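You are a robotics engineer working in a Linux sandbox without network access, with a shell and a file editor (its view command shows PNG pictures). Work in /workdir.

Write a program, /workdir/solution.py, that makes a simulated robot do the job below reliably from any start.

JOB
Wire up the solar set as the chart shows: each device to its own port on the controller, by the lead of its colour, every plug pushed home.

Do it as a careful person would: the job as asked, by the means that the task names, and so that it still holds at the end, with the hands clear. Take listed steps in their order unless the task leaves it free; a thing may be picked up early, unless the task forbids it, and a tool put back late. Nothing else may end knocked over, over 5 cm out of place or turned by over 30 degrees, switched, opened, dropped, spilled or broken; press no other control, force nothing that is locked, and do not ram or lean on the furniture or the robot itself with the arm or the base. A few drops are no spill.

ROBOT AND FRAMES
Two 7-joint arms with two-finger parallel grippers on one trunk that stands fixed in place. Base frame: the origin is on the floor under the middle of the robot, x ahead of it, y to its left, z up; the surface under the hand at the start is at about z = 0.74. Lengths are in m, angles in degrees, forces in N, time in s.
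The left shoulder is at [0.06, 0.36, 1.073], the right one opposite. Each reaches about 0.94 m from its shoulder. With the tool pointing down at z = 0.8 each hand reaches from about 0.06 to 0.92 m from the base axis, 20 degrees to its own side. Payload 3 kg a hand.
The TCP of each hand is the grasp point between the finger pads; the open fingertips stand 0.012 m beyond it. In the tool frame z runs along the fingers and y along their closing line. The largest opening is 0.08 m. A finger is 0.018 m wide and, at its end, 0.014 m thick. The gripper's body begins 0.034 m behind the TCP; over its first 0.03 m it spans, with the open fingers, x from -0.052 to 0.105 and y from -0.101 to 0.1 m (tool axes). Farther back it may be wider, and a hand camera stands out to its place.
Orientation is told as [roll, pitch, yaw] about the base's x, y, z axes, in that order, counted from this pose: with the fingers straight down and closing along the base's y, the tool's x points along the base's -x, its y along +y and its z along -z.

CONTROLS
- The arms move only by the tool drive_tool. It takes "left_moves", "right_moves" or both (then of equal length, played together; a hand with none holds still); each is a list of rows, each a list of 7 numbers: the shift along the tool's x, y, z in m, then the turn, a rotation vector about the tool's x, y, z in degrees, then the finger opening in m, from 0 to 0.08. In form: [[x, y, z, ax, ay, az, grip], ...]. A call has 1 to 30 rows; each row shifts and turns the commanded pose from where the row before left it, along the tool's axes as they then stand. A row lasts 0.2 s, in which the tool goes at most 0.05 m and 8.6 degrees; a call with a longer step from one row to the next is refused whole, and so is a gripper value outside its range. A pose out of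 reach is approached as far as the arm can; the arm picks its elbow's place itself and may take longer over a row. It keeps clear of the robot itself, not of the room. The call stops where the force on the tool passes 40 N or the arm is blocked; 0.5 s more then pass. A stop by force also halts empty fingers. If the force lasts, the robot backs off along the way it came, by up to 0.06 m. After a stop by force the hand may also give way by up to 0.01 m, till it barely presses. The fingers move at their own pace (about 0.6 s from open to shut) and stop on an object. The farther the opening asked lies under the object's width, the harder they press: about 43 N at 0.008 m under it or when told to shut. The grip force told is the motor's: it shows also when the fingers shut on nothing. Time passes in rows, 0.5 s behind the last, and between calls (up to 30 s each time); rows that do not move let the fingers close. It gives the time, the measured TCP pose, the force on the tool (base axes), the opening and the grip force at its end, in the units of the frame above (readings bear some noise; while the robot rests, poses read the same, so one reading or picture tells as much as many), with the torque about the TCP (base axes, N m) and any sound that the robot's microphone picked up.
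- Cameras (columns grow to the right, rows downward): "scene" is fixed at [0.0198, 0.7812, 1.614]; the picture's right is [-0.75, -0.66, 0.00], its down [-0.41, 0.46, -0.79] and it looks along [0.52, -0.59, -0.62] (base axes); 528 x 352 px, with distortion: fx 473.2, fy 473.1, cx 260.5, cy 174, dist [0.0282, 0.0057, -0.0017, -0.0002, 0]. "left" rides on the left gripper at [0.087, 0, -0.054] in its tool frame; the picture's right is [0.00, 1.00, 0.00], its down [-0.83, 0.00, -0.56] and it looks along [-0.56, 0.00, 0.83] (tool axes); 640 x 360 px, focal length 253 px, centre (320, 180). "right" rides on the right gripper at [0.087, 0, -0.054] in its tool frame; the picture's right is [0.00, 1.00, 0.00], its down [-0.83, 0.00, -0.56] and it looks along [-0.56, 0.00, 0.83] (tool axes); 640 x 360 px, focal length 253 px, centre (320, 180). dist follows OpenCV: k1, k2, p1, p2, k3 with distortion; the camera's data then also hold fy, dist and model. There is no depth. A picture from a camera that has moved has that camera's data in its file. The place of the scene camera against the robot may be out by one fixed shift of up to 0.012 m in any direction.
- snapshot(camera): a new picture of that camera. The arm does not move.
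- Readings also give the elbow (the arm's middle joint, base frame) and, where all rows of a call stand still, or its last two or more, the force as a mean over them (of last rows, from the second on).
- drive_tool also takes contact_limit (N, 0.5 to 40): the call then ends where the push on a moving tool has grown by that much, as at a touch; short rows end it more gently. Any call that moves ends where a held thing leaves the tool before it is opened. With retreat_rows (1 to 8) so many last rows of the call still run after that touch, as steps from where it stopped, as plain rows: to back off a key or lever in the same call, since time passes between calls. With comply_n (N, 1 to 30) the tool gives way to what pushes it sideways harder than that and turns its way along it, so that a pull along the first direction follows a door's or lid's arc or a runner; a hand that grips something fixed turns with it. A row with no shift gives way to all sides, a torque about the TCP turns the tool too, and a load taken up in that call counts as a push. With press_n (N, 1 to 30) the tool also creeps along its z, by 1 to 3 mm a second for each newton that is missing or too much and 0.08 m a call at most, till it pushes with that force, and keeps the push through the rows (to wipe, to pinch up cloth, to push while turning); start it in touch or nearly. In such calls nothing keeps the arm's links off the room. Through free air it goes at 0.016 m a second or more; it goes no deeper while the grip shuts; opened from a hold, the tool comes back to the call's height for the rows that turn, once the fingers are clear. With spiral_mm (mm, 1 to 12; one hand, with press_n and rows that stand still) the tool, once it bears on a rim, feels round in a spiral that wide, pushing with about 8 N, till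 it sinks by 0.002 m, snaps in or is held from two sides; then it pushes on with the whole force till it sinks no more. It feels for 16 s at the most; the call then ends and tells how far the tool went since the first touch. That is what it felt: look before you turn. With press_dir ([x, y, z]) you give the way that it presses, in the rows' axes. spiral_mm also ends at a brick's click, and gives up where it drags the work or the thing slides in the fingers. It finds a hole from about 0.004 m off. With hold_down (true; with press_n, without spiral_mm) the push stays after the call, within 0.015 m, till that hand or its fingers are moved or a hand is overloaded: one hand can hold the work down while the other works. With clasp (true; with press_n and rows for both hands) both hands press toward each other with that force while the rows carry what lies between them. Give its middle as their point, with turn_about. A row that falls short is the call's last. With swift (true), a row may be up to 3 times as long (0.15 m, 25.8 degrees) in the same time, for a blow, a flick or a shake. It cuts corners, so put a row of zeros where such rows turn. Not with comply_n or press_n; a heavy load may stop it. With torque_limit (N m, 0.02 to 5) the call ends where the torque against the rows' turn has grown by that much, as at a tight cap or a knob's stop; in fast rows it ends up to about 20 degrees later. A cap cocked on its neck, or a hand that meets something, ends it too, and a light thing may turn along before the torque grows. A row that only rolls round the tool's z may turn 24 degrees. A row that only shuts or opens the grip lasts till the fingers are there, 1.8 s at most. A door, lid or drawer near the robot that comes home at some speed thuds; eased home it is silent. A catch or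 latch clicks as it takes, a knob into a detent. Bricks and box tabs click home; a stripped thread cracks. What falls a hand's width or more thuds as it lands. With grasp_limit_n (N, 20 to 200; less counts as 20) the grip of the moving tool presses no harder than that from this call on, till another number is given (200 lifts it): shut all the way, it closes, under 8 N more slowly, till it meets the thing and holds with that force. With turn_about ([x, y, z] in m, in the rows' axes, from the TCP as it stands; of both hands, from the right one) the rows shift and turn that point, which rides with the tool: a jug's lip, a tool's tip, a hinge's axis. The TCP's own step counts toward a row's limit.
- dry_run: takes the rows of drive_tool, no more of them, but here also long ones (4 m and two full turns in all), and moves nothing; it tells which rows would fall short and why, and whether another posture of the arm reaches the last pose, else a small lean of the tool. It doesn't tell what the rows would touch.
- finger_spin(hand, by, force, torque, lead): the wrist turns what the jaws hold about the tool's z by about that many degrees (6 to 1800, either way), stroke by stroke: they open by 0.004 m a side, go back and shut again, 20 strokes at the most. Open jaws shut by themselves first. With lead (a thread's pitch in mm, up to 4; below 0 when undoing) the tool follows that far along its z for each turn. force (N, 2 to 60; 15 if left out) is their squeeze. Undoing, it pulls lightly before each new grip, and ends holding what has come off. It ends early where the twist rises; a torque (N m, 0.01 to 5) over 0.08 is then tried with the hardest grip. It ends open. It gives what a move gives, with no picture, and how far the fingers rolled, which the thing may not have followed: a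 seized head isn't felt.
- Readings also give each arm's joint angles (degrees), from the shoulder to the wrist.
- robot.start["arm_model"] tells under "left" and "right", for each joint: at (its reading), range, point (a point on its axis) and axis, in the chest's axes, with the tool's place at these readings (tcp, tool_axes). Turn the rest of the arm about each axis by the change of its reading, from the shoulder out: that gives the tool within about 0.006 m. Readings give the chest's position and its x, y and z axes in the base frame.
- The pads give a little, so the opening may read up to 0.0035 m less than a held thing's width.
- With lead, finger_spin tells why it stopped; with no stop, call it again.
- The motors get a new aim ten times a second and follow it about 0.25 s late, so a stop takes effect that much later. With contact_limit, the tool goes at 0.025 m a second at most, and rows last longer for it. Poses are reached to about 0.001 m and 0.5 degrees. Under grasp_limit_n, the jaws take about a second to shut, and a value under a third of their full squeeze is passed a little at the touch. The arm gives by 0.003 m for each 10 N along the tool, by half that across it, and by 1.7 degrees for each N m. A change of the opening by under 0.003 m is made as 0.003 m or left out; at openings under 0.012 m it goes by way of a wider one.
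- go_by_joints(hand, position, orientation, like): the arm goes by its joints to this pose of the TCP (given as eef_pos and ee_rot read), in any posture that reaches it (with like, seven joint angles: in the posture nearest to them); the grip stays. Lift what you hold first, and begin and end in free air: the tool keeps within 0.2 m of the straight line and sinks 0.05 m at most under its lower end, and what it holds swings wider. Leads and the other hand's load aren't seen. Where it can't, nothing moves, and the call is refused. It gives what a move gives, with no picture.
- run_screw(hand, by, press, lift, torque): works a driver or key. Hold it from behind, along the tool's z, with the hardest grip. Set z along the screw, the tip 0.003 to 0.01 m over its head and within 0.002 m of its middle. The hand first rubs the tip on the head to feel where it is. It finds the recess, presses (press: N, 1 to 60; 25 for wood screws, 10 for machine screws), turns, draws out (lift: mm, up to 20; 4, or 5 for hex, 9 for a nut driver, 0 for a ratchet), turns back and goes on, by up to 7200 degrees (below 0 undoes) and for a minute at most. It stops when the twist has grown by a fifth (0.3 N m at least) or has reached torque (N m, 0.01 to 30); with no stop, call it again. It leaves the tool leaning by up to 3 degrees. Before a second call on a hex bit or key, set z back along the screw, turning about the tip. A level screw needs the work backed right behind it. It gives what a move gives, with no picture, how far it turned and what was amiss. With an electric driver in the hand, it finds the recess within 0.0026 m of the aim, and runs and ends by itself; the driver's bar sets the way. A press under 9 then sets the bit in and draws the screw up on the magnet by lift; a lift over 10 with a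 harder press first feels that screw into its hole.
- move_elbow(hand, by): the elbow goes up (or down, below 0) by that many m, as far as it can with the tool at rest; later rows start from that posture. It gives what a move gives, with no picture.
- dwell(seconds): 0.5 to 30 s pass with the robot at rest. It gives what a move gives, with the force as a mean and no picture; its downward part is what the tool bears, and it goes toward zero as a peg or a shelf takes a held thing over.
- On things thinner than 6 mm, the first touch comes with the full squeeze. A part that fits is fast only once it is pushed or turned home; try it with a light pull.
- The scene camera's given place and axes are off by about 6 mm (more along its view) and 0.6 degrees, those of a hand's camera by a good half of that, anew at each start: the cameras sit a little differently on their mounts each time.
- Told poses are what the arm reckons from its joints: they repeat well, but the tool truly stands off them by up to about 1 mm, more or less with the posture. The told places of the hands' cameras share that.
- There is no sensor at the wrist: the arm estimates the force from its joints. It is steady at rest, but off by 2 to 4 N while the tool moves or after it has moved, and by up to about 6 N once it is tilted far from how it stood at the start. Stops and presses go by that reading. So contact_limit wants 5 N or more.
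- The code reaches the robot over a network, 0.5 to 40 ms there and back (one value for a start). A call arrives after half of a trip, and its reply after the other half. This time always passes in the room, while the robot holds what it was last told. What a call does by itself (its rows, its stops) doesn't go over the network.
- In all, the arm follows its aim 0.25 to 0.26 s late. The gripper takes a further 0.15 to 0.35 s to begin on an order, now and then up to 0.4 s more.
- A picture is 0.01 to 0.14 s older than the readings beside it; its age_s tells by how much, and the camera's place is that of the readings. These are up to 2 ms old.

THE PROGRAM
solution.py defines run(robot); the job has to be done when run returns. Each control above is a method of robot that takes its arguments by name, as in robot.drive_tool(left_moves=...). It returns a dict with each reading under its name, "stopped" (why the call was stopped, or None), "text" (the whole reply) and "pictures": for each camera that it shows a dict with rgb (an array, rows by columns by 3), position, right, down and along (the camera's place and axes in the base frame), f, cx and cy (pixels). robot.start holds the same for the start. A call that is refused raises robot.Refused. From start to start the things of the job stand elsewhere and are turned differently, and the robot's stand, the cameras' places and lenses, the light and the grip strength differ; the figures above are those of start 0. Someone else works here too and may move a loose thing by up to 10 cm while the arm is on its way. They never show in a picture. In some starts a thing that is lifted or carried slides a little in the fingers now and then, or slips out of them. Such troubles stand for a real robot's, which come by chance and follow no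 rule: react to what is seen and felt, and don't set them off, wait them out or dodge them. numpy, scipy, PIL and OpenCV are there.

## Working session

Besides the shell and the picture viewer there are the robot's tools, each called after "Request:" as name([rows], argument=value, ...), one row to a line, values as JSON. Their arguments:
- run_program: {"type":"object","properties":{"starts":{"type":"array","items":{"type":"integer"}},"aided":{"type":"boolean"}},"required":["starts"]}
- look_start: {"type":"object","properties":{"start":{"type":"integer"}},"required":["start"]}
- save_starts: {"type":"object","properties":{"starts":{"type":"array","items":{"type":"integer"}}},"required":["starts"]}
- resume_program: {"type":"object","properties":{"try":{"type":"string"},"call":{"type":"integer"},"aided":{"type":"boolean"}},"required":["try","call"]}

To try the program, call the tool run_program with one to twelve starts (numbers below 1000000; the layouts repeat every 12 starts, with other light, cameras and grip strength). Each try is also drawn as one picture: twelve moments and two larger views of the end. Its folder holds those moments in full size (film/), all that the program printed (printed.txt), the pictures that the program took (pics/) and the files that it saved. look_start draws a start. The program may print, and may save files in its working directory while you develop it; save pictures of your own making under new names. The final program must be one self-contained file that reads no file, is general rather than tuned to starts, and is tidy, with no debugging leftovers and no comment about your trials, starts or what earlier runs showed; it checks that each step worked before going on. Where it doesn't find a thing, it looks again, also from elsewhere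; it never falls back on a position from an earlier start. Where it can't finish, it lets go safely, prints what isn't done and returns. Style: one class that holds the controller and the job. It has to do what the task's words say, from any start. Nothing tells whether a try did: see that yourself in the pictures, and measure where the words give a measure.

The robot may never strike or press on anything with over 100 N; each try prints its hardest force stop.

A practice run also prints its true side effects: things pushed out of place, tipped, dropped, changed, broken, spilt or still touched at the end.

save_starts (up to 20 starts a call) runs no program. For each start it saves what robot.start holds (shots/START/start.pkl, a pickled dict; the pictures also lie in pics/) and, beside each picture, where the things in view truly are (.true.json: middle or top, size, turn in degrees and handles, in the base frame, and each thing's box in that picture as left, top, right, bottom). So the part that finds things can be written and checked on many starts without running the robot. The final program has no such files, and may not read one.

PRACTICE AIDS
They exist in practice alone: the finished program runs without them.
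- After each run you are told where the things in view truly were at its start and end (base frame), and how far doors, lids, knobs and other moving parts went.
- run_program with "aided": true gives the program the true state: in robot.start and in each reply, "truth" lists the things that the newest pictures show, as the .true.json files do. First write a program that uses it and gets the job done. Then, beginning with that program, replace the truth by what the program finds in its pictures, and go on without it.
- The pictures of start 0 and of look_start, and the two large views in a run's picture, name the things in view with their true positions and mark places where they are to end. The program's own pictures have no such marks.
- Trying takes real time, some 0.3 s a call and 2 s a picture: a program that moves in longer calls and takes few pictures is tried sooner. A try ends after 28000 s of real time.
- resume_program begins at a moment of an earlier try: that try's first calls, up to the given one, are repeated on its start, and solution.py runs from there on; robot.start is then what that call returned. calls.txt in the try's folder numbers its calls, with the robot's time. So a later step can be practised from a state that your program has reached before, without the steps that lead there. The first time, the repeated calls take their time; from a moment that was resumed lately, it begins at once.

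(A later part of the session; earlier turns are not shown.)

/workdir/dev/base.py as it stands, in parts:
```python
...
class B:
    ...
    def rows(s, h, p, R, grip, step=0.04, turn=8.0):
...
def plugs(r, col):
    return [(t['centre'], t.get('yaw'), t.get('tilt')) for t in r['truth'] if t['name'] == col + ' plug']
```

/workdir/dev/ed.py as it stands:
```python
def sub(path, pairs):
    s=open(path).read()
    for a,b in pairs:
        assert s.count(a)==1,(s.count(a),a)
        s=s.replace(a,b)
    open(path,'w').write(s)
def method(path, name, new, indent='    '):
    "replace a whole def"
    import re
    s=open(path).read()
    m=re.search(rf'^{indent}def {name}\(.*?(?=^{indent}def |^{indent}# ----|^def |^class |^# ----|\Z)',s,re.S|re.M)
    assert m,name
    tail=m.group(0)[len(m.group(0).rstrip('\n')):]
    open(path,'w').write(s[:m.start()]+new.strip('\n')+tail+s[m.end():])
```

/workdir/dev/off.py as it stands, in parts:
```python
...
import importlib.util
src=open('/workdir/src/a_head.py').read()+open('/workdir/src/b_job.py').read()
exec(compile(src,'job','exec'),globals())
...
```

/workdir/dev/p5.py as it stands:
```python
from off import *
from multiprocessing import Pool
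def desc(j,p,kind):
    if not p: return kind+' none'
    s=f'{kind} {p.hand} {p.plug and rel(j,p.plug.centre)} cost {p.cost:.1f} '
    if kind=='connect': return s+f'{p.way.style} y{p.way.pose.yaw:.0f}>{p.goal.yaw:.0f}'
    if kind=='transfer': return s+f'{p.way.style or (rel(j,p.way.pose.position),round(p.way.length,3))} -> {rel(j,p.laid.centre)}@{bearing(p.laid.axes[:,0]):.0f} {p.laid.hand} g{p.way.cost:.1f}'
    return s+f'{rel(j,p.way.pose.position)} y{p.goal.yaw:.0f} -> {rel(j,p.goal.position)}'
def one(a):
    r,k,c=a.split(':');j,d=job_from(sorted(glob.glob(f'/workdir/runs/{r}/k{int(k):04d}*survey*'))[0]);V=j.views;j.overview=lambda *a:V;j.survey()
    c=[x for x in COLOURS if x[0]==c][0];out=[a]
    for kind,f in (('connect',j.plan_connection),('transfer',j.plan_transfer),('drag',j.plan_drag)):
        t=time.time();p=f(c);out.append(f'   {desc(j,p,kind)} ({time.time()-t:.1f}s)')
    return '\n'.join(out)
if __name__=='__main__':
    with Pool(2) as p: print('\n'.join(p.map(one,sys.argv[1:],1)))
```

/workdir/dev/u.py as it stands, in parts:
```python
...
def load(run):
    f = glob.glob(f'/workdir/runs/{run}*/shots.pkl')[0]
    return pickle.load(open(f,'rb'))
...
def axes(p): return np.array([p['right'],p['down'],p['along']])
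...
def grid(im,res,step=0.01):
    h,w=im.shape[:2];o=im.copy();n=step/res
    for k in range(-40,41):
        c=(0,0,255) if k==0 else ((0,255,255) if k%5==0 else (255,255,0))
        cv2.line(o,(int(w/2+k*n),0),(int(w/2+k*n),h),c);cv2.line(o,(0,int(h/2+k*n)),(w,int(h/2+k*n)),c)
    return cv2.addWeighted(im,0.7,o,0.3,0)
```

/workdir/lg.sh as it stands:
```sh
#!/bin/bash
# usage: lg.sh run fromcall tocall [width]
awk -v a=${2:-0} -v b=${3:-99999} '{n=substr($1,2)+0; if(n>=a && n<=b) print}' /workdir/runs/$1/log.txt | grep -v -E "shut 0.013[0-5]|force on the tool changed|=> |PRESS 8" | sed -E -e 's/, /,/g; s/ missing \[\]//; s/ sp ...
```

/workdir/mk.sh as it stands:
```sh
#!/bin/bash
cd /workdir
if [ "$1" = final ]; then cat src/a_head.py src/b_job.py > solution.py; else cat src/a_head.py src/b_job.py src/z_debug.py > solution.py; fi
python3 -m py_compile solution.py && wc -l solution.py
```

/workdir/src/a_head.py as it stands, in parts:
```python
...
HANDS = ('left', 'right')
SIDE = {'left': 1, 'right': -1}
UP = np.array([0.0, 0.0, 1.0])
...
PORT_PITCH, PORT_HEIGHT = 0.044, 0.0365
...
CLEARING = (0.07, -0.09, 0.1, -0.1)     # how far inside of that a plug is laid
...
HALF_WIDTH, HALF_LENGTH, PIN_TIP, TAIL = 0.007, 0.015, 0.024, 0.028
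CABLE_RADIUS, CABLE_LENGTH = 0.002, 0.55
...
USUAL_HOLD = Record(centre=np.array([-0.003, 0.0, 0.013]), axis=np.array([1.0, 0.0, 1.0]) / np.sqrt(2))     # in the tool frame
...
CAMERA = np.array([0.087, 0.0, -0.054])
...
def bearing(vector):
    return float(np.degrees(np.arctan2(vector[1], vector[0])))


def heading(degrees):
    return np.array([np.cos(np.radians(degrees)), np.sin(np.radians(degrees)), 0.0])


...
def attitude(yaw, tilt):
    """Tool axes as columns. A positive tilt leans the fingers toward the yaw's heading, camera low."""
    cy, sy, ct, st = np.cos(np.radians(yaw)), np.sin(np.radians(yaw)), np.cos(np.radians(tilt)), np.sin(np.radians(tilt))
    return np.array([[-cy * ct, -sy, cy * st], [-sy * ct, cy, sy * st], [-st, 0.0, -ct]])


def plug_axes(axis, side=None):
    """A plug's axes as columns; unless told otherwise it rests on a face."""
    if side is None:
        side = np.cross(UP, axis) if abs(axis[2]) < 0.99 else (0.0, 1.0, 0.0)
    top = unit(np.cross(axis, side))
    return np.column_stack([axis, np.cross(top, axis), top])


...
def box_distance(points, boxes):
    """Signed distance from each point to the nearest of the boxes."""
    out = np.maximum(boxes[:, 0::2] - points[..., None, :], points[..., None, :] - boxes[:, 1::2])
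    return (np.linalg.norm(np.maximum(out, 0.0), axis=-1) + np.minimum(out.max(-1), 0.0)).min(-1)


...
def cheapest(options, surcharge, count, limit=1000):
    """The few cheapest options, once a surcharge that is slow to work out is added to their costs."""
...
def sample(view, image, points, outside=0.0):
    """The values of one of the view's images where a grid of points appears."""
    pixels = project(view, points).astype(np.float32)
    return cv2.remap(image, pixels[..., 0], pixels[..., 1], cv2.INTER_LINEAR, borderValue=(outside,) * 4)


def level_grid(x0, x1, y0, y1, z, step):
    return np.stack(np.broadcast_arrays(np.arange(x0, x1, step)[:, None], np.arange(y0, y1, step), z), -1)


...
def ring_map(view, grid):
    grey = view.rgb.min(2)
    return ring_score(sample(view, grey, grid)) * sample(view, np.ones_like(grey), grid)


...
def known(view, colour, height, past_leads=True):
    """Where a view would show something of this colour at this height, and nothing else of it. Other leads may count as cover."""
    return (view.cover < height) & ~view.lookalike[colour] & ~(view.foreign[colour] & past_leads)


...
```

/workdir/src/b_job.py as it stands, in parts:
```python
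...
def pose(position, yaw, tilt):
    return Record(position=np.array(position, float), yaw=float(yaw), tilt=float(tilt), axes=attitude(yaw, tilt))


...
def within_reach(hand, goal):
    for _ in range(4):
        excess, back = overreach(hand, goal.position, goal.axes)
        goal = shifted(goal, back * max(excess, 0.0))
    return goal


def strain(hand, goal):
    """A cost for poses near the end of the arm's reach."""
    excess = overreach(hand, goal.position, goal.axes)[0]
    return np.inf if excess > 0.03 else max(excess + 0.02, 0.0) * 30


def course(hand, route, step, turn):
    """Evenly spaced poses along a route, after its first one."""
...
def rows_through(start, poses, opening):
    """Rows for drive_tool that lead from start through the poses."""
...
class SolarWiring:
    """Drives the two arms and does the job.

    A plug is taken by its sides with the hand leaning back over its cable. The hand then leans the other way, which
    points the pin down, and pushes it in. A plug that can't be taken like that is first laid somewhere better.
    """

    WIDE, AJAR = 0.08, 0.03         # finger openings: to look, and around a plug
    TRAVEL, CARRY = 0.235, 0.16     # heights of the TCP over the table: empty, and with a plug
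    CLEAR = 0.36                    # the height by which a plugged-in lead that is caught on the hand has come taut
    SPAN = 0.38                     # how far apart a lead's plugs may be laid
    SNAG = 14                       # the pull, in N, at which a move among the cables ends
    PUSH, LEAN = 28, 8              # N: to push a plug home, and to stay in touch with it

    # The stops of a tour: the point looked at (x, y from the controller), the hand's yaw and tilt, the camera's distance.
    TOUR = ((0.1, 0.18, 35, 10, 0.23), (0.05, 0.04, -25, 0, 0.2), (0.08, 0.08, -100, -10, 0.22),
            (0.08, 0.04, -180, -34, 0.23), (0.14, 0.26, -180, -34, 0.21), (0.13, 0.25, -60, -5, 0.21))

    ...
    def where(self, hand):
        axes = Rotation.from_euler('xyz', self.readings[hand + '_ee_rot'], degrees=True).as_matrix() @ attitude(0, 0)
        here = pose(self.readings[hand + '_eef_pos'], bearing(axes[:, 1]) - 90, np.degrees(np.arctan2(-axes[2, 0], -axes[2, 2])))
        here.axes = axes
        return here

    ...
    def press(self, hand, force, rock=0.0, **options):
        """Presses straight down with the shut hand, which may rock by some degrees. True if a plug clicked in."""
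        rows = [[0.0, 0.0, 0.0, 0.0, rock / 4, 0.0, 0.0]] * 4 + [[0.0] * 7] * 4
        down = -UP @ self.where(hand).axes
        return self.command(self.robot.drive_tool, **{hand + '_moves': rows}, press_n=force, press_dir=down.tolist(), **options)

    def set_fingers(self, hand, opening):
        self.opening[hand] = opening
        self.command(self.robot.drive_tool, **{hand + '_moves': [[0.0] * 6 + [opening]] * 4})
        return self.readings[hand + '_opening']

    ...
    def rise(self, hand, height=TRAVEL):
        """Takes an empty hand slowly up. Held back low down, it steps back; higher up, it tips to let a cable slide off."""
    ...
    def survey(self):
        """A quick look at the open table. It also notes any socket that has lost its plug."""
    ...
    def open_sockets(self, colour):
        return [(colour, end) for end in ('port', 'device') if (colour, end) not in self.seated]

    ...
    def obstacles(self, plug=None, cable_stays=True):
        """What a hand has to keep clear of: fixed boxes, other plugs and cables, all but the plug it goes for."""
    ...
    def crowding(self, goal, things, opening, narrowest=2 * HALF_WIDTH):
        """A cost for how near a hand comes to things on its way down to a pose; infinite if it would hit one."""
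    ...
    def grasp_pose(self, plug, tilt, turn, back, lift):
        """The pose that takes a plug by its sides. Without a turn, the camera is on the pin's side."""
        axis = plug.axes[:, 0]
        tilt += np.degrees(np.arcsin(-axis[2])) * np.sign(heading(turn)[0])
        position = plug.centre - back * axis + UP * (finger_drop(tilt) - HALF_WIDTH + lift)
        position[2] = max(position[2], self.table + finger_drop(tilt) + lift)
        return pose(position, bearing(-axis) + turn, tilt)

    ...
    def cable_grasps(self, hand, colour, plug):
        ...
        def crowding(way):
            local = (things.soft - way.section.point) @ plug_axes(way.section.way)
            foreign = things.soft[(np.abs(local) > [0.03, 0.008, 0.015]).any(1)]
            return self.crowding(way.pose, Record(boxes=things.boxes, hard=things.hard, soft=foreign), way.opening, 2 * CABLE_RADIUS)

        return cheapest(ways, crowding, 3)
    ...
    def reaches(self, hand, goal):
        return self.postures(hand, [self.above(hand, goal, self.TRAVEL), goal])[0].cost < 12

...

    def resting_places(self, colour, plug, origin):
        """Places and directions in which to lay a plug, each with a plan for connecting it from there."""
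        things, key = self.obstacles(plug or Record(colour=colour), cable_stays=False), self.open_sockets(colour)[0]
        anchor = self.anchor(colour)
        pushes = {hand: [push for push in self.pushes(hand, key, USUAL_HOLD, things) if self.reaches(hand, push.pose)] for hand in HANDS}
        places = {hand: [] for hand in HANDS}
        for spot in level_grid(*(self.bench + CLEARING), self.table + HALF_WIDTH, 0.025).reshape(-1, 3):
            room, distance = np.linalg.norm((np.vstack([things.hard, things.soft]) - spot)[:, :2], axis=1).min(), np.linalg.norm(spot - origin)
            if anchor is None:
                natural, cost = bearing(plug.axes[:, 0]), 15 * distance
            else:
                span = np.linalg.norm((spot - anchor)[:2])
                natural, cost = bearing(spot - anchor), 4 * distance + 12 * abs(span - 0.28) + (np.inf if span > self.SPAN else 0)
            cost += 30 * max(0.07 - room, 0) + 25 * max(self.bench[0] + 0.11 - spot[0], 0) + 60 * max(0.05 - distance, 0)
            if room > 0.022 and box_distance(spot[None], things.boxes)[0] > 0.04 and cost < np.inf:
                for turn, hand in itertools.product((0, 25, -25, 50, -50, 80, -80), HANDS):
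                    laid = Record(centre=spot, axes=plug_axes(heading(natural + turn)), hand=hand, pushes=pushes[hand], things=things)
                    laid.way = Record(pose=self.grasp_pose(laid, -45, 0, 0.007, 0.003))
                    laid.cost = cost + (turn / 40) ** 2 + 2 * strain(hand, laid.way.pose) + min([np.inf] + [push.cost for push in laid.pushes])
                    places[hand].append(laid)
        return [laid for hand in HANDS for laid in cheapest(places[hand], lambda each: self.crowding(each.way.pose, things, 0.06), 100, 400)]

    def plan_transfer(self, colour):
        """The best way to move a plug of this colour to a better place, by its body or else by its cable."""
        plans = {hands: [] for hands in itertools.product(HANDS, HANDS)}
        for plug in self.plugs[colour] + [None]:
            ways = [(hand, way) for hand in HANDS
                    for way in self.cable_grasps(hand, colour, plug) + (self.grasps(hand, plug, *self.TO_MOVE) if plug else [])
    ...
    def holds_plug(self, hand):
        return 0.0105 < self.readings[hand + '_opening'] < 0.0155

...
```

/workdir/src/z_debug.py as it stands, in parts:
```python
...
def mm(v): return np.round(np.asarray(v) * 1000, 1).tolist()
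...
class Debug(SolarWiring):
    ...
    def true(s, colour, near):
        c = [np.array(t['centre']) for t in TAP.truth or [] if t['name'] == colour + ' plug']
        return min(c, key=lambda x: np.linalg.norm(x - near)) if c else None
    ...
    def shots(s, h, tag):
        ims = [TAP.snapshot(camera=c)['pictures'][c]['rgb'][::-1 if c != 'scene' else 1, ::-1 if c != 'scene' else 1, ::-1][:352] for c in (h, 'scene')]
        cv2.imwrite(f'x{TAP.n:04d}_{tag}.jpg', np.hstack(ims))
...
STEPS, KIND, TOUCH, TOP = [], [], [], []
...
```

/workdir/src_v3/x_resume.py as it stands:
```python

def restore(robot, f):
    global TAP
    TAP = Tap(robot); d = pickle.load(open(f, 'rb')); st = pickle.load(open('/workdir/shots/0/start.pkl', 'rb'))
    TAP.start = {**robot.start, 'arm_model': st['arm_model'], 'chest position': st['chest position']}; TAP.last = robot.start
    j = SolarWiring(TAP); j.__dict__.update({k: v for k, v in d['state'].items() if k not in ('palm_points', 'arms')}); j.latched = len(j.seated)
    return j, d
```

```bash
cd /workdir && grep -A4 -E "red','device" /tmp/l44.txt; grep -A4 -E "blue','device" /tmp/l47.txt; for f in runs/023_*/log.txt runs/018_*/log.txt; do grep -E "CONNECT|insert True" $f | sed -E 's/.*CONNECT \((.*)\) (left|right).*/\1/; s/.*insert True depth ([0-9.]+).*/\1/' | paste -sd' ' | grep -oE "'[a-z]+', '[a-z]+' [0-9.]+" | awk -v f=$f '$3<9.2{print substr(f,6,11),$0}'; done; grep -h "insert True" runs/023_*/log.txt | sed -E 's/.*depth ([0-9.]+).*/\1/' | sort -n | awk '{a[NR]=$1} END{print NR, a[1],a[int(NR*.1)],a[int(NR*.25)],a[int(NR/2)],a[int(NR*.9)],a[NR]}'; grep -m1 -B2 -A8 -i "first touch" -r runs/023_start46/printed.txt | head
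```

```text
356 CONNECT ('red','device') left [-79,341,7] yaw -55->-40
378 SPIRAL 17.4s depth 5.8  F [-6.0,-3.5,9.3] rot [-1.2,-0.8,0.9] 
379 PRESS 28 rock 0.0 2.1s depth 9.6 : snap F [-8.6,-3.1,24.8] rot [0.4,-0.8,-0.3] 
380 insert True depth 9.5 off [-1.3,0.6,-9.1] 39s F [-3.0,-4.7,8.3]
395 CONNECT ('green','port') right [-146,190,7] yaw 2->40
415 CONNECT ('blue','device') right [-72,-199,13] yaw -184->20
438 SPIRAL 3.7s depth 8.3 : snap F [-5.3,1.9,4.2] rot [-0.2,-1.1,0.3] 
438 insert True depth 8.3 off [-1.1,-0.8,-3.1] 19s F [-5.3,1.9,4.2]
453 CONNECT ('red','port') left [-48,169,7] yaw 117->-55
476 SPIRAL 3.3s depth 9.9 : snap F [-0.8,-1.2,1.3] rot [0.0,-1.8,-0.2] 
023_start36 'blue', 'device' 8.3
023_start38 'green', 'device' 8.4
023_start46 'red', 'port' 8.1
023_start46 'yellow', 'device' 8.3
023_start47 'blue', 'device' 8.3
018_start24 'green', 'device' 8.6
018_start25 'blue', 'port' 9.0
018_start26 'blue', 'device' 8.5
018_start28 'white', 'device' 8.7
018_start31 'green', 'device' 9.1
018_start34 'white', 'port' 9.1
018_start35 'white', 'port' 9.1
018_start35 'white', 'device' 8.7
018_start35 'yellow', 'device' 8.5
122 8.1 9.4 9.6 9.7 10.1 11.1
```

```bash
cd /workdir && ls runs/023_start47/k04*; cat > /tmp/exp.py <<'E'

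def run(robot):
    j,d=restore(robot,'/workdir/runs/023_start47/k0415_survey.pkl')
    h='right'; j.opening[h]=0.0; TOP[:]=[j.where(h).position[2]+0.0083,None]; S=j.sockets['blue','device']
    held=pickle.load(open(sorted(__import__('glob').glob('/workdir/runs/023_start47/k042*held.pkl'))[0],'rb'))['held']; tip=held.centre+PIN_TIP*held.axis
    def say(tag):
        j.shots(h,tag); TAP.snapshot(camera=h); w=j.where(h); t=j.true('blue',S)
        print(tag,'plug',None if t is None else mm(t-S),'depth',mm(TOP[0]-w.position[2]),round(w.tilt,1),j.readings[h+'_wrist_force'],j.latched,j.readings[h+'_opening'])
    say('a'); print([t for t in TAP.truth if t['name']=='blue plug'])
    j.press(h,28); say('p28')
    for r in (4,-4,-4,4):
        j.press(h,28,r,turn_about=tip.tolist()); say(f'rock{r}')
    j.press(h,8); say('lean')
    j.set_fingers(h,0.027); say('open')
    j.set_fingers(h,0.0); say('shut')
    j.press(h,28); say('p28')
    j.press(h,8); j.set_fingers(h,0.027); say('open')
E
cat src/a_head.py src/b_job.py src/z_debug.py src/x_resume.py /tmp/exp.py > solution.py; python3 -m py_compile solution.py
```

```text
runs/023_start47/k0415_survey.pkl
runs/023_start47/k0427_held.pkl
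runs/023_start47/k0453_survey.pkl
runs/023_start47/k0465_held.pkl
runs/023_start47/k0491_survey.pkl
```

Request:
resume_program(try="023_start47", call=438, aided=true)

```text
start 47: the program ran to its end; ended at 1034 s after 44 calls; force stops 0; side effects: none; picture: runs/026_start47/film.png
truly, at the start (base frame, m): red lead middle [0.581, 0.282, 0.743]; red plug middle [0.626, 0.139, 0.747], turned 132.0 degrees; red plug middle [0.666, 0.158, 0.747], turned 116.0 degrees; yellow lead middle [0.469, -0.266, 0.735]; yellow plug middle [0.533, -0.132, 0.747], turned -64.0 degrees; yellow plug middle [0.57, -0.156, 0.747], turned -40.0 degrees; blue lead middle [0.733, 0.279, 0.743]; blue plug middle [0.71, 0.131, 0.747], turned 77.0 degrees; blue plug middle [0.754, 0.131, 0.747], turned 65.0 degrees; white lead middle [0.647, -0.364, 0.743]; white plug middle [0.647, -0.214, 0.747], turned 79.0 degrees; white plug middle [0.691, -0.221, 0.747], turned 84.0 degrees; green lead middle [0.48, 0.19, 0.74]; green plug middle [0.514, 0.044, 0.747], turned -135.0 degrees; green plug middle [0.555, 0.061, 0.747], turned -162.0 degrees; lingonberry tartlet middle [0.675, 0.48, 0.752], turned -43.0 degrees
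truly, at the end (base frame, m): red lead middle [0.581, 0.282, 0.743]; red plug middle [0.626, 0.139, 0.747], turned 132.0 degrees; red plug middle [0.666, 0.158, 0.747], turned -101.0 degrees; yellow lead middle [0.469, -0.266, 0.735]; yellow plug middle [0.533, -0.132, 0.747], turned -55.0 degrees; yellow plug middle [0.57, -0.156, 0.747], turned -54.0 degrees; blue lead middle [0.727, -0.206, 0.791]; blue plug middle [0.675, -0.031, 0.793], turned 162.0 degrees; blue plug middle [0.82, -0.38, 0.782], turned 111.0 degrees; white lead middle [0.805, -0.069, 0.793]; white plug middle [0.82, -0.03, 0.784], turned 149.0 degrees; white plug middle [0.675, -0.074, 0.792], turned -10.0 degrees; green lead middle [0.711, -0.13, 0.807]; green plug middle [0.675, -0.118, 0.792], turned -134.0 degrees; green plug middle [0.82, -0.21, 0.798], turned 15.0 degrees; wiring chart middle [1.051, -0.088, 0.873], turned -91.0 degrees
a plug [0.5, -1.1, 17.6] depth 8.3 49.3 [-5.3, 1.9, 4.2] 5 0.0133
[{'name': 'blue plug', 'centre': [0.675, -0.031, 0.793], 'size': [0.014, 0.014, 0.052], 'yaw': 162.0, 'tilt': 1, 'foot_top_z': [0.767, 0.819]}, {'name': 'blue plug', 'centre': [0.818, -0.381, 0.783], 'size': [0.014, 0.014, 0.052], 'yaw': 111.0, 'tilt': 5, 'foot_top_z': [0.757, 0.81]}]
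p28 plug [0.5, -1.1, 17.6] depth 8.5 50.2 [-10.0, -0.5, 27.8] 5 0.0133
rock4 plug [2.5, -0.1, 16.6] depth 9.1 46.0 [-12.5, 0.7, 28.5] 5 0.0133
rock-4 plug [2.5, -0.1, 16.6] depth 9.8 50.0 [-5.0, 0.2, 26.8] 5 0.0133
rock-4 plug [1.5, -1.1, 17.6] depth 10.6 54.4 [-2.8, 0.2, 27.5] 5 0.0133
rock4 plug [2.5, -0.1, 16.6] depth 10.2 50.9 [-5.7, 2.1, 27.5] 5 0.0133
lean plug [2.5, -0.1, 16.6] depth 10.1 50.2 [0.8, 1.3, 8.4] 5 0.0133
open plug [2.5, -0.1, 16.6] depth 10.2 50.2 [-2.4, 0.3, 0.6] 5 0.0273
shut plug [2.5, -0.1, 16.6] depth 10.1 50.3 [-2.3, 0.1, 0.8] 5 0.0133
p28 plug [2.5, -0.1, 16.6] depth 10.2 50.3 [-13.3, 0.9, 27.1] 5 0.0133
open plug [2.5, -0.1, 16.6] depth 10.0 49.9 [-4.2, -0.1, 0.8] 5 0.0273
```

```bash
cd /workdir && cd dev && python3 - <<'E'
from ed import *
B='/workdir/src/b_job.py'
method(B,'push_home','''
    def push_home(self, hand, tip, top):
        """Feels the pin into the hole and presses. Unless it goes right down at once, it is rocked. True if the plug clicked in."""
        def depth():
            return top - self.where(hand).position[2] if self.holds_plug(hand) else np.inf

        clicked = self.press(hand, self.PUSH, spiral_mm=5)
        if not 0.0025 < depth() < (0.0092 if clicked else 0.012):
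            return clicked
        for rock in () if clicked else (0, 4, 4, -4, -4, -4, -4, 4, 4):
            clicked = self.press(hand, self.PUSH, rock, turn_about=tip.tolist())
            if clicked or self.readings['stopped'] or depth() > 0.012:
                break
        for rock in (4, -4, -4, 4) if clicked else ():
            self.press(hand, self.PUSH, rock, turn_about=tip.tolist())
            if self.readings['stopped'] or depth() > 0.013:
                break
        self.press(hand, self.LEAN)
        return clicked
''')
E
cd ..; grep -H -B2 -A2 -E "passed its limit" runs/023_start4[01]/log.txt | sed -E 's/runs.//; s/.log.txt//; s/, /,/g; s/    */ /; s/went \[[^]]*\]+.?\]? //' | cut -c1-200; ./lg.sh 023_start40 150 480 150 | grep -v -E "touches|held True|SURVEY" | sed -E 's/ [rybw]\[[^]]*\]@-?[0-9]+//g'
```

```text
023_start40-[175 359s] SURVEY r[-118,94,7]@-64 r[-157,75,7]@-64 y[-91,-45,7]@107 y[-133,-59,7]@106 b[11,179,7]@-92 b[55,178,7]@-92 g[-122,183,7]@-81 missing []
023_start40-[175 359s] CONNECT ('green','device') right [-122,183,7] style (-40,28,0.007,0.0055) 0.034 gcost 5.3 cost 8.0 yaw 127->30
023_start40:[184 383s] drive_tool {} STOP stopped in row 1 (right hand): the force on the tool passed its limit at 40 N (the readings are from after the []
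023_start40-[184 383s] shut 0.0237 0.5
023_start40-[184 383s] take failed fill 1.00 spill 0.00 [0.5,-2.6,-0.0]
--
023_start40-[306 598s] DRAG green left [-126,179,7] from [-126,179,26] 0 to [-56,179,26] cost 11.3
023_start40-[311 642s] shut 0.0 30.8
023_start40:[315 650s] drive_tool {'press_n': 5} STOP stopped in row 12 (left hand): the force on the tool passed its limit at 40 N (the readings are from after the []
023_start40-[315 650s] move failed left off [-31.0,0.5,-5.2] 0 0 goal [-56,177,32] 0 F [0.7,-2.6,3.5] q [-1,32,22,129,-31,23,46]
023_start40-[321 663s] => green False
--
023_start41-[492 1196s] held True [7.0,0.0,10.9] true None fill 0.99 spill 0.00 open 0.0133
023_start41-[500 1226s] touches [1.2,1.3] 15s
023_start41:[502 1230s] SPIRAL 3.5s depth 9.8 : snap F [0.9,-3.6,-2.0] rot [0.4,-1.6,-0.4]  the force on the tool passed its limit at 40 N (t
023_start41-[502 1230s] insert True depth 9.8 off [-0.1,0.6,-8.6] 20s F [0.9,-3.6,-2.0]
023_start41-[507 1242s] => yellow True
160 SPIRAL 3.9s depth 9.9 : snap F [-0.3,3.6,2.1] 
160 insert True depth 9.9 off [0.4,1.6,-8.2] 20s F [-0.3,3.6,2.1]
175 CONNECT ('green','device') right [-122,183,7] style (-40,28,0.007,0.0055) 0.034 gcost 5.3 cost 8.0 yaw 127->30
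184 {} STOP stopped in row 1 (right hand): the force on the tool passed its limit at 40 N (the readings are from after the []
184 shut 0.0237 0.5
184 take failed fill 1.00 [0.5,-2.6,-0.0]
241 TOUR g[-127,179,7]@-142
241 TRANSFER green right [-127,179,7] style (-20,0,0.004,0.0055) to [-80,-355,7] @-107 gcost 2.8 cost 11.6
249 shut 0.0179 40.0
249 take failed fill 1.00 [2.0,-0.1,0.0]
306 TOUR g[-126,179,7]@-141
306 DRAG green left [-126,179,7] from [-126,179,26] 0 to [-56,179,26] cost 11.3
311 shut 0.0 30.8
315 {'press_n': 5} STOP stopped in row 12 (left hand): the force on the tool passed its limit at 40 N (the readings are from after the []
315 move failed left off [-31.0,0.5,-5.2] 0 0 goal [-56,177,32] 0 F [0.7,-2.6,3.5]
373 TOUR g[-109,195,7]@-163
373 TRANSFER green right [-109,195,7] style (15,0,0.009,0.0055) to [-80,-355,7] @-107 gcost 3.1 cost 15.7
443 TOUR g[-82,-360,11]@-81/-0.3
443 CONNECT ('green','device') right [-82,-360,11] style (-45,0,0.007,0.003) 0.03 gcost 0.0 cost 1.4 yaw 99->20
464 SPIRAL 3.7s depth 9.2 : snap F [-5.8,0.2,5.3] 
464 insert True depth 9.2 off [-1.2,1.1,-10.8] 20s F [-5.8,0.2,5.3]
479 CONNECT ('blue','port') left [11,179,7] style (-50,15,0.01,0.003) 0.036 gcost 5.0 cost 10.8 yaw 103->-50
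```

```bash
cd /workdir && cat > /tmp/exp.py <<'E'

def run(robot):
    right = robot.start['right_eef_pos'][2] < 1.1
    j,d=restore(robot,'/workdir/runs/023_start37/k0639_tour.pkl' if right else '/workdir/runs/023_start46/k0928_survey.pkl')
    h='right' if right else 'left'; j.opening={'left':0.08,'right':0.08,h:0.027}
    j.seated[('white' if right else 'red'),'device']=plug_axes(-UP); j.latched=len(j.seated)
    j.rise(h,j.CLEAR); j.shots(h,'top'); j.survey()
    print(open('log.txt').read()[:1500], j.latched, len(j.seated))
E
cat src/a_head.py src/b_job.py src/z_debug.py src/x_resume.py /tmp/exp.py > solution.py; python3 -m py_compile solution.py
```

```text
(no output)
```

Request:
resume_program(try="023_start37", call=663)

```text
start 37: the program ran to its end; ended at 1606 s after 17 calls; force stops 0; side effects: none; picture: runs/027_start37/film.png
truly, at the start (base frame, m): red lead middle [0.681, 0.286, 0.743]; red plug middle [0.623, 0.148, 0.747], turned 91.0 degrees; red plug middle [0.665, 0.137, 0.747], turned 76.0 degrees; yellow lead middle [0.584, -0.29, 0.744]; yellow plug middle [0.541, -0.148, 0.747], turned 99.0 degrees; yellow plug middle [0.585, -0.142, 0.747], turned 114.0 degrees; blue lead middle [0.747, 0.261, 0.743]; blue plug middle [0.717, 0.114, 0.747], turned 73.0 degrees; blue plug middle [0.761, 0.111, 0.747], turned 62.0 degrees; white lead middle [0.574, -0.392, 0.743]; white plug middle [0.556, -0.243, 0.747], turned 86.0 degrees; white plug middle [0.6, -0.244, 0.747], turned 93.0 degrees; green lead middle [0.559, 0.198, 0.743]; green plug middle [0.524, 0.053, 0.747], turned 83.0 degrees; green plug middle [0.568, 0.049, 0.747], turned 88.0 degrees; lingonberry tartlet middle [0.675, 0.43, 0.752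], turned -43.0 degrees
truly, at the end (base frame, m): red lead middle [0.78, 0.098, 0.828]; red plug middle [0.675, 0.008, 0.792], turned 176.0 degrees; red plug middle [0.82, 0.1, 0.826], turned -111.0 degrees; yellow lead middle [0.727, 0.079, 0.84]; yellow plug middle [0.675, -0.036, 0.792], turned -2.0 degrees; yellow plug middle [0.82, 0.27, 0.788], turned 138.0 degrees; blue lead middle [0.792, -0.241, 0.826]; blue plug middle [0.676, -0.081, 0.793], turned 147.0 degrees; blue plug middle [0.819, -0.429, 0.783], turned 140.0 degrees; white lead middle [0.786, -0.167, 0.813]; white plug middle [0.82, -0.08, 0.784], turned 65.0 degrees; white plug middle [0.675, -0.124, 0.792], turned -1.0 degrees; green lead middle [0.769, -0.233, 0.798]; green plug middle [0.675, -0.168, 0.792], turned 142.0 degrees; green plug middle [0.82, -0.26, 0.798], turned 20.0 degrees
[1 1586s]     drive_tool {'contact_limit': 11} STOP stopped in row 3 (right hand): the force on the tool changed by as much as was asked; the commanded pose now l []
[1 1586s]    move failed right off [0.8, 1.2, -93.7] -1 3 goal [127, -40, 360] 65 F [-2.9, 1.9, -8.1] q [21, 35, -11, 89, 79, 46, -105]
[17 1606s] SURVEY  missing []
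 10 10
```

Request:
resume_program(try="023_start46", call=953)

```text
start 46: the program ran to its end; ended at 2071 s after 17 calls; force stops 0; side effects: none; picture: runs/028_start46/film.png
truly, at the start (base frame, m): red lead middle [0.607, 0.189, 0.744]; red plug middle [0.636, 0.051, 0.748], turned -69.0 degrees; red plug middle [0.676, 0.048, 0.747], turned 112.0 degrees; yellow lead middle [0.546, -0.481, 0.743]; yellow plug middle [0.569, -0.333, 0.747], turned 73.0 degrees; yellow plug middle [0.611, -0.346, 0.747], turned 41.0 degrees; blue lead middle [0.731, 0.189, 0.743]; blue plug middle [0.712, 0.04, 0.747], turned 78.0 degrees; blue plug middle [0.755, 0.04, 0.747], turned 66.0 degrees; white lead middle [0.638, -0.348, 0.743]; white plug middle [0.551, -0.224, 0.747], turned 120.0 degrees; white plug middle [0.594, -0.217, 0.747], turned 83.0 degrees; green lead middle [0.624, 0.155, 0.744]; green plug middle [0.541, 0.021, 0.747], turned -5.0 degrees; green plug middle [0.59, 0.018, 0.747], turned -9.0 degrees; lingonberry tartlet middle [0.675, 0.38, 0.752], turned -43.0 degrees
truly, at the end (base frame, m): red lead middle [0.728, 0.084, 0.827]; red plug middle [0.675, -0.041, 0.793], turned -178.0 degrees; red plug middle [0.819, 0.05, 0.827], turned -160.0 degrees; yellow lead middle [0.546, -0.482, 0.743]; yellow plug middle [0.569, -0.333, 0.747], turned 72.0 degrees; yellow plug middle [0.609, -0.347, 0.747], turned 69.0 degrees; blue lead middle [0.75, -0.309, 0.808]; blue plug middle [0.675, -0.13, 0.792], turned 172.0 degrees; blue plug middle [0.819, -0.48, 0.783], turned 46.0 degrees; white lead middle [0.787, -0.171, 0.786]; white plug middle [0.675, -0.174, 0.792], turned -22.0 degrees; white plug middle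 [0.82, -0.13, 0.784], turned 60.0 degrees; green lead middle [0.732, -0.292, 0.789]; green plug middle [0.675, -0.219, 0.793], turned -104.0 degrees; green plug middle [0.82, -0.31, 0.798], turned 46.0 degrees; lingonberry tartlet middle [0.675, 0.38, 0.752], turned -43.0 degrees
[1 2053s]     drive_tool {'contact_limit': 11} STOP stopped in row 6 (left hand): the force on the tool changed by as much as was asked; the commanded pose now li []
[1 2053s]    move failed left off [1.9, 0.2, -42.2] 0 1 goal [106, 166, 360] 20 F [2.5, 2.2, 1.0] q [77, 57, -67, 88, 20, 30, 45]
[17 2071s] SURVEY y[-66, -217, 7]@74 y[-106, -204, 7]@73 missing []
 8 8
```

```bash
cd /workdir && sed -i 's/    CLEAR = 0.36  /    CLEAR = 0.38  /' src/b_job.py && ./mk.sh final && (python3 -m pyflakes solution.py 2>&1 | head; awk '{ if (length($0)>130) n++; if (length($0)>140) m++ } END {print n, m}' solution.py; awk 'length($0)>135 {print NR": "$0}' solution.py; python3 - <<'E'
import re,ast
s=open('/workdir/solution.py').read()
t=ast.parse(s)
names=[n.name for n in ast.walk(t) if isinstance(n,ast.FunctionDef)]+[x.id for n in ast.walk(t) if isinstance(n,ast.Assign) for tg in n.targets for x in ast.walk(tg) if isinstance(x,ast.Name) and x.id.isupper()]
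print([n for n in names if len(re.findall(r'\b'+n+r'\b',s))<2])
E
)
```

```text
1365 solution.py
python3.13: No module named pyflakes
37 10
146:     return Record(pivots=np.stack(pivots, 1), axes=np.stack(axes, 1), tcp=turn @ model['tcp'] + shift, tool=turn @ model['tool_axes'].T)
629:         rows = {hand: rows_through(self.where(hand), course(hand, [self.where(hand)] + goals, step, min(400 * step, 8)), self.opening[hand])
732:         view = Record(hand=hand, rgb=picture['rgb'].astype(np.float32), f=picture['f'], centre=np.array([picture['cx'], picture['cy']]),
733:                       told_position=np.array(picture['position']), told_axes=np.array([picture[k] for k in ('right', 'down', 'along')]),
779:         routes = {hand: [self.lookout(hand, (-0.18, 0.06, 0.28), 0, -8), self.lookout(hand, (-0.04, 0.29, 0.29), 0, -24)] for hand in HANDS}
798:             rows = [sum(np.roll(cv2.dilate(ring_map(view, grid), np.ones((5, 5))), round(k * PORT_PITCH * 1000), 1) for k in range(-2, 3))
844:                                     if any(np.linalg.norm(project(view, point) - ring) < 3 for ring in view.rings)], 0) for point in others])
907:                 soft.append(points[box_distance((points - plug.centre) @ plug.axes, np.array([[-0.04, 0.02, -0.012, 0.012, -0.02, 0.03]])) > 0])
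952:                 ways += [Record(cost=cost + (self.AJAR - opening) * 100, style=style, turn=turn, pose=goal, opening=opening + 0.0004 * abs(skew))
1026:         pushes = {hand: [push for push in self.pushes(hand, key, USUAL_HOLD, things) if self.reaches(hand, push.pose)] for hand in HANDS}
1029:             room, distance = np.linalg.norm((np.vstack([things.hard, things.soft]) - spot)[:, :2], axis=1).min(), np.linalg.norm(spot - origin)
1040:                     laid.cost = cost + (turn / 40) ** 2 + 2 * strain(hand, laid.way.pose) + min([np.inf] + [push.cost for push in laid.pushes])
1042:         return [laid for hand in HANDS for laid in cheapest(places[hand], lambda each: self.crowding(each.way.pose, things, 0.06), 100, 400)]
1056:                         goal = pose(laid.centre - way.length * laid.axes[:, 0] + 0.013 * UP, bearing(laid.axes[:, 0]) + way.turn, way.pose.tilt)
1058:                     plans[hand, laid.hand].append(Record(cost=cost, hand=hand, colour=colour, plug=plug, way=way, laid=laid, goal=goal))
1063:                 laid.onward = min(self.arm_cost(Record(hand=laid.hand, colour=colour, way=laid.way, goal=push.pose)) for push in laid.pushes[:2])
1066:         roomy = [cheapest(group, lambda plan: self.crowding(plan.goal, plan.laid.things, self.AJAR), 20, 400) for group in plans.values()]
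1080:                 cost = 40 * np.maximum(0.06 - room, 0).mean() + 100 * (astray + ahead) + (yaw / 120) ** 2 + strain(hand, start) + strain(hand, goal)
1085:             return max(self.crowding(each, plan.things, 0.0, 0.0) for each in course(plan.hand, [plan.goal, plan.way.pose], 0.04, 8) + [plan.goal])
1150:         beyond = held.centre + np.linspace(0.026, 0.04, 8)[:, None, None] * held.axis + np.outer(np.linspace(-0.004, 0.004, 5), [0, 1, 0])
['__init__']
```

```bash
cd /workdir && cp -r src src_v4 && awk 'length($0)>130 && length($0)<=135 {print NR": "$0}' solution.py
```

```text
42: PLUG_TAIL = np.array([(x, y * half, z * half) for x, half in ((-TAIL, 0.0022), (-0.012, 0.0042)) for y in (-1, 1) for z in (-1, 1)])
153:         error = np.hstack([goal.position - arm.tcp, 0.3 * Rotation.from_matrix(goal.axes @ arm.tool.transpose(0, 2, 1)).as_rotvec()])
155:         step = np.degrees(slopes @ np.linalg.solve(slopes.transpose(0, 2, 1) @ slopes + 1e-4 * np.eye(6), error[..., None]))[..., 0]
359:     face = np.array(list(itertools.product([0.009], view.opening / 2 + np.linspace(0.001, 0.004, 4), np.linspace(-0.012, 0.006, 10))))
367:     seen = np.array([sample(view, known(view, colour, grid[0, 0, 2], past_leads).astype(np.float32), grid) > 0.5 for view in views])
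530:         inner = [pose(start.position + shift * k / count, *([start.yaw, start.tilt] + swing * k / count)) for k in range(1, count)]
697:                 self.command(self.robot.go_by_joints, hand=hand, position=goal.position.tolist(), orientation=orientation.tolist(),
767:         leads = {colour: cv2.dilate(share * ~view.lookalike[colour], np.ones((3, 3))) > 0.6 for colour, share in view.shares.items()}
774:         return within_reach(hand, pose(self.centre + np.multiply(eye, [1, SIDE[hand], 1]) - attitude(yaw, tilt) @ CAMERA, yaw, tilt))
915:         near = things.boxes[((things.boxes[:, 0::2] < points.max(0) + 0.02) & (things.boxes[:, 1::2] > points.min(0) - 0.02)).all(1)]
970:                 ways.append(Record(cost=cost + abs(tilt) / 20 + strain(hand, goal), style=None, turn=turn, pose=goal, opening=0.022,
976:             return self.crowding(way.pose, Record(boxes=things.boxes, hard=things.hard, soft=foreign), way.opening, 2 * CABLE_RADIUS)
1000:         """Lays out the route of a plan that takes something up and sets it down, and gives the cost of the best posture for it."""
1015:             left_at_edge = sum(max(self.bench[0] + 0.09 - other.centre[0], 0) for other in self.plugs[colour] if other is not plug)
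1038:                     laid = Record(centre=spot, axes=plug_axes(heading(natural + turn)), hand=hand, pushes=pushes[hand], things=things)
1081:                 plans.append(Record(cost=cost, hand=hand, colour=colour, plug=plug, way=Record(pose=start, opening=0.0, style=None),
1185:         """Feels the pin into the hole and presses. Unless it goes right down at once, it is rocked. True if the plug clicked in."""
```

```bash
cd /workdir/dev && python3 - <<'E'
from ed import *
A='/workdir/src/a_head.py';B='/workdir/src/b_job.py'
sub(A,[
("""PLUG_TAIL = np.array([(x, y * half, z * half) for x, half in ((-TAIL, 0.0022), (-0.012, 0.0042)) for y in (-1, 1) for z in (-1, 1)])
""","""PLUG_TAIL = np.array([(x, y * half, z * half) for x, half in ((-TAIL, 0.0022), (-0.012, 0.0042))
                      for y in (-1, 1) for z in (-1, 1)])
"""),
("""axes=np.stack(axes, 1), tcp=turn @""","""axes=np.stack(axes, 1),
                  tcp=turn @"""),
("""        error = np.hstack([goal.position - arm.tcp, 0.3 * Rotation.from_matrix(goal.axes @ arm.tool.transpose(0, 2, 1)).as_rotvec()])
""","""        turn = Rotation.from_matrix(goal.axes @ arm.tool.transpose(0, 2, 1)).as_rotvec()
        error = np.hstack([goal.position - arm.tcp, 0.3 * turn])
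"""),
("""        step = np.degrees(slopes @ np.linalg.solve(slopes.transpose(0, 2, 1) @ slopes + 1e-4 * np.eye(6), error[..., None]))[..., 0]
""","""        damped = slopes.transpose(0, 2, 1) @ slopes + 1e-4 * np.eye(6)
        step = np.degrees(slopes @ np.linalg.solve(damped, error[..., None]))[..., 0]
"""),
("""    face = np.array(list(itertools.product([0.009], view.opening / 2 + np.linspace(0.001, 0.004, 4), np.linspace(-0.012, 0.006, 10))))
""","""    face = np.array([(0.009, view.opening / 2 + y, z) for y in np.linspace(0.001, 0.004, 4) for z in np.linspace(-0.012, 0.006, 10)])
""".replace(" for z in","\n                     for z in")),
("""    seen = np.array([sample(view, known(view, colour, grid[0, 0, 2], past_leads).astype(np.float32), grid) > 0.5 for view in views])
""","""    height = grid[0, 0, 2]
    seen = np.array([sample(view, known(view, colour, height, past_leads).astype(np.float32), grid) > 0.5 for view in views])
"""),
])
sub(B,[
("""        inner = [pose(start.position + shift * k / count, *([start.yaw, start.tilt] + swing * k / count)) for k in range(1, count)]
""","""        inner = [pose(start.position + shift * k / count, *([start.yaw, start.tilt] + swing * k / count))
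                 for k in range(1, count)]
"""),
("""        rows = {hand: rows_through(self.where(hand), course(hand, [self.where(hand)] + goals, step, min(400 * step, 8)), self.opening[hand])
                for hand, goals in routes.items()}
""","""        rows = {}
        for hand, goals in routes.items():
            here = self.where(hand)
            rows[hand] = rows_through(here, course(hand, [here] + goals, step, min(400 * step, 8)), self.opening[hand])
"""),
("""position=goal.position.tolist(), orientation=orientation.tolist(),
                             like=""","""position=goal.position.tolist(),
                             orientation=orientation.tolist(), like="""),
("""        view = Record(hand=hand, rgb=picture['rgb'].astype(np.float32), f=picture['f'], centre=np.array([picture['cx'], picture['cy']]),
                      told_position=np.array(picture['position']), told_axes=np.array([picture[k] for k in ('right', 'down', 'along')]),
""","""        view = Record(hand=hand, rgb=picture['rgb'].astype(np.float32), f=picture['f'],
                      centre=np.array([picture['cx'], picture['cy']]), told_position=np.array(picture['position']),
                      told_axes=np.array([picture[k] for k in ('right', 'down', 'along')]),
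"""),
("""np.ones((3, 3))) > 0.6 for colour, share in view.shares.items()}""","""np.ones((3, 3))) > 0.6
                 for colour, share in view.shares.items()}"""),
("""        return within_reach(hand, pose(self.centre + np.multiply(eye, [1, SIDE[hand], 1]) - attitude(yaw, tilt) @ CAMERA, yaw, tilt))
""","""        position = self.centre + np.multiply(eye, [1, SIDE[hand], 1]) - attitude(yaw, tilt) @ CAMERA
        return within_reach(hand, pose(position, yaw, tilt))
"""),
("""(-0.04, 0.29, 0.29), 0, -24)] for hand in HANDS}""","""(-0.04, 0.29, 0.29), 0, -24)]
                  for hand in HANDS}"""),
("""            rows = [sum(np.roll(cv2.dilate(ring_map(view, grid), np.ones((5, 5))), round(k * PORT_PITCH * 1000), 1) for k in range(-2, 3))
                    for view in views]
            best = max(rows, key=np.max)
""","""            rings = [cv2.dilate(ring_map(view, grid), np.ones((5, 5))) for view in views]
            best = max((sum(np.roll(each, round(k * PORT_PITCH * 1000), 1) for k in range(-2, 3)) for each in rings), key=np.max)
"""),
("""for ring in view.rings)], 0) for point in others])""","""for ring in view.rings)], 0)
                         for point in others])"""),
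("""                soft.append(points[box_distance((points - plug.centre) @ plug.axes, np.array([[-0.04, 0.02, -0.012, 0.012, -0.02, 0.03]])) > 0])
""","""                around_plug = np.array([[-0.04, 0.02, -0.012, 0.012, -0.02, 0.03]])
                soft.append(points[box_distance((points - plug.centre) @ plug.axes, around_plug) > 0])
"""),
("""        near = things.boxes[((things.boxes[:, 0::2] < points.max(0) + 0.02) & (things.boxes[:, 1::2] > points.min(0) - 0.02)).all(1)]
""","""        low, high = things.boxes[:, 0::2], things.boxes[:, 1::2]
        near = things.boxes[((low < points.max(0) + 0.02) & (high > points.min(0) - 0.02)).all(1)]
"""),
("""turn=turn, pose=goal, opening=opening + 0.0004 * abs(skew))
                         for opening in""","""turn=turn, pose=goal,
                                opening=opening + 0.0004 * abs(skew)) for opening in"""),
("""turn=turn, pose=goal, opening=0.022,
                                   length=""","""turn=turn, pose=goal,
                                   opening=0.022, length="""),
("""            foreign = things.soft[(np.abs(local) > [0.03, 0.008, 0.015]).any(1)]
            return self.crowding(way.pose, Record(boxes=things.boxes, hard=things.hard, soft=foreign), way.opening, 2 * CABLE_RADIUS)
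""","""            others = Record(boxes=things.boxes, hard=things.hard, soft=things.soft[(np.abs(local) > [0.03, 0.008, 0.015]).any(1)])
            return self.crowding(way.pose, others, way.opening, 2 * CABLE_RADIUS)
"""),
('''Lays out the route of a plan that takes something up and sets it down, and gives the cost of the best posture for it.''','''Lays out a plan's route, from taking up to setting down, and gives the cost of the best posture for it.'''),
("""            left_at_edge = sum(max(self.bench[0] + 0.09 - other.centre[0], 0) for other in self.plugs[colour] if other is not plug)
""","""            left_at_edge = sum(max(self.bench[0] + 0.09 - other.centre[0], 0)
                               for other in self.plugs[colour] if other is not plug)
"""),
('''Feels the pin into the hole and presses. Unless it goes right down at once, it is rocked. True if the plug clicked in.''','''Feels the pin into the hole and presses; unless it goes right down, it is rocked. True if the plug clicked in.'''),
("""        beyond = held.centre + np.linspace(0.026, 0.04, 8)[:, None, None] * held.axis + np.outer(np.linspace(-0.004, 0.004, 5), [0, 1, 0])
""","""        across = np.outer(np.linspace(-0.004, 0.004, 5), [0, 1, 0])
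        beyond = held.centre + np.linspace(0.026, 0.04, 8)[:, None, None] * held.axis + across
"""),
])
method(B,'resting_places','''
    def resting_places(self, colour, plug, origin):
        """Places and directions in which to lay a plug, each with a plan for connecting it from there."""
        things, key = self.obstacles(plug or Record(colour=colour), cable_stays=False), self.open_sockets(colour)[0]
        anchor, clutter = self.anchor(colour), np.vstack([things.hard, things.soft])
        pushes = {hand: [push for push in self.pushes(hand, key, USUAL_HOLD, things) if self.reaches(hand, push.pose)]
                  for hand in HANDS}
        places = {hand: [] for hand in HANDS}
        for spot in level_grid(*(self.bench + CLEARING), self.table + HALF_WIDTH, 0.025).reshape(-1, 3):
            room, distance = np.linalg.norm((clutter - spot)[:, :2], axis=1).min(), np.linalg.norm(spot - origin)
            if anchor is None:
                natural, cost = bearing(plug.axes[:, 0]), 15 * distance
            else:
                span = np.linalg.norm((spot - anchor)[:2])
                natural, cost = bearing(spot - anchor), 4 * distance + 12 * abs(span - 0.28) + (np.inf if span > self.SPAN else 0)
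            cost += 30 * max(0.07 - room, 0) + 25 * max(self.bench[0] + 0.11 - spot[0], 0) + 60 * max(0.05 - distance, 0)
            if room > 0.022 and box_distance(spot[None], things.boxes)[0] > 0.04 and cost < np.inf:
                for turn, hand in itertools.product((0, 25, -25, 50, -50, 80, -80), HANDS):
                    laid = Record(centre=spot, axes=plug_axes(heading(natural + turn)), hand=hand, pushes=pushes[hand],
                                  things=things)
                    laid.way = Record(pose=self.grasp_pose(laid, -45, 0, 0.007, 0.003))
                    onward = min((push.cost for push in laid.pushes), default=np.inf)
                    laid.cost = cost + (turn / 40) ** 2 + 2 * strain(hand, laid.way.pose) + onward
                    places[hand].append(laid)
        return [laid for hand in HANDS
                for laid in cheapest(places[hand], lambda each: self.crowding(each.way.pose, things, 0.06), 100, 400)]
''')
sub(B,[
("""                        goal = pose(laid.centre - way.length * laid.axes[:, 0] + 0.013 * UP, bearing(laid.axes[:, 0]) + way.turn, way.pose.tilt)
""","""                        axis = laid.axes[:, 0]
                        goal = pose(laid.centre - way.length * axis + 0.013 * UP, bearing(axis) + way.turn, way.pose.tilt)
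"""),
("""                    plans[hand, laid.hand].append(Record(cost=cost, hand=hand, colour=colour, plug=plug, way=way, laid=laid, goal=goal))
""","""                    plan = Record(cost=cost, hand=hand, colour=colour, plug=plug, way=way, laid=laid, goal=goal)
                    plans[hand, laid.hand].append(plan)
"""),
("""way=laid.way, goal=push.pose)) for push in laid.pushes[:2])""","""way=laid.way, goal=push.pose))
                                  for push in laid.pushes[:2])"""),
("""self.AJAR), 20, 400) for group in plans.values()]""","""self.AJAR), 20, 400)
                 for group in plans.values()]"""),
("""                cost = 40 * np.maximum(0.06 - room, 0).mean() + 100 * (astray + ahead) + (yaw / 120) ** 2 + strain(hand, start) + strain(hand, goal)
                plans.append(Record(cost=cost, hand=hand, colour=colour, plug=plug, way=Record(pose=start, opening=0.0, style=None),
                                    goal=goal, things=things))
""","""                cost = 40 * np.maximum(0.06 - room, 0).mean() + 100 * (astray + ahead) + (yaw / 120) ** 2
                plans.append(Record(cost=cost + strain(hand, start) + strain(hand, goal), hand=hand, colour=colour, plug=plug,
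                                    way=Record(pose=start, opening=0.0, style=None), goal=goal, things=things))
"""),
("""            return max(self.crowding(each, plan.things, 0.0, 0.0) for each in course(plan.hand, [plan.goal, plan.way.pose], 0.04, 8) + [plan.goal])
""","""            along = course(plan.hand, [plan.goal, plan.way.pose], 0.04, 8) + [plan.goal]
            return max(self.crowding(each, plan.things, 0.0, 0.0) for each in along)
"""),
])
E
cd ..; ./mk.sh final; awk 'length($0)>130 {print NR": "$0}' solution.py; cd dev; export OMP_NUM_THREADS=1 OPENBLAS_NUM_THREADS=1; A="023_start40:0175:g 023_start46:0413:b 023_start44:0356:r"; python3 p5.py $A | sed -E 's/\([0-9.]+s\)//' > /tmp/new.txt; sed 's#/workdir/src/#/workdir/src_v4/#g' off.py > /tmp/off.py; cp p5.py u.py /tmp/; (cd /tmp; python3 p5.py $A | sed -E 's/\([0-9.]+s\)//' > /tmp/old.txt); diff /tmp/old.txt /tmp/new.txt && cat /tmp/new.txt; cd ..; ./mk.sh
```

```text
1391 solution.py
023_start40:0175:g
   connect right [-122, 183, 7] cost 8.0 (-40, 28, 0.007, 0.0055) y127>30 
   transfer right [-122, 183, 7] cost 6.0 (-20, 0, 0.004, 0.003) -> [45, -355, 7]@-80 right g1.3 
   drag left [-122, 183, 7] cost 2.1 [-122, 183, 26] y30 -> [-62, 218, 26] 
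023_start46:0413:b
   connect none 
   transfer right [139, 112, 7] cost 13.7 ([-88, 137, 13], np.float64(0.235)) -> [-105, 270, 7]@86 right g8.0 
   drag none 
023_start44:0356:r
   connect left [-79, 341, 7] cost 2.0 (-45, 0, 0.007, 0.003) y-55>-40 
   transfer left [-79, 341, 7] cost 3.0 (-20, 0, 0.004, 0.003) -> [-5, 345, 7]@91 left g0.0 
   drag left [-79, 341, 7] cost 0.3 [-79, 341, 26] y0 -> [-79, 271, 26] 
1503 solution.py
```

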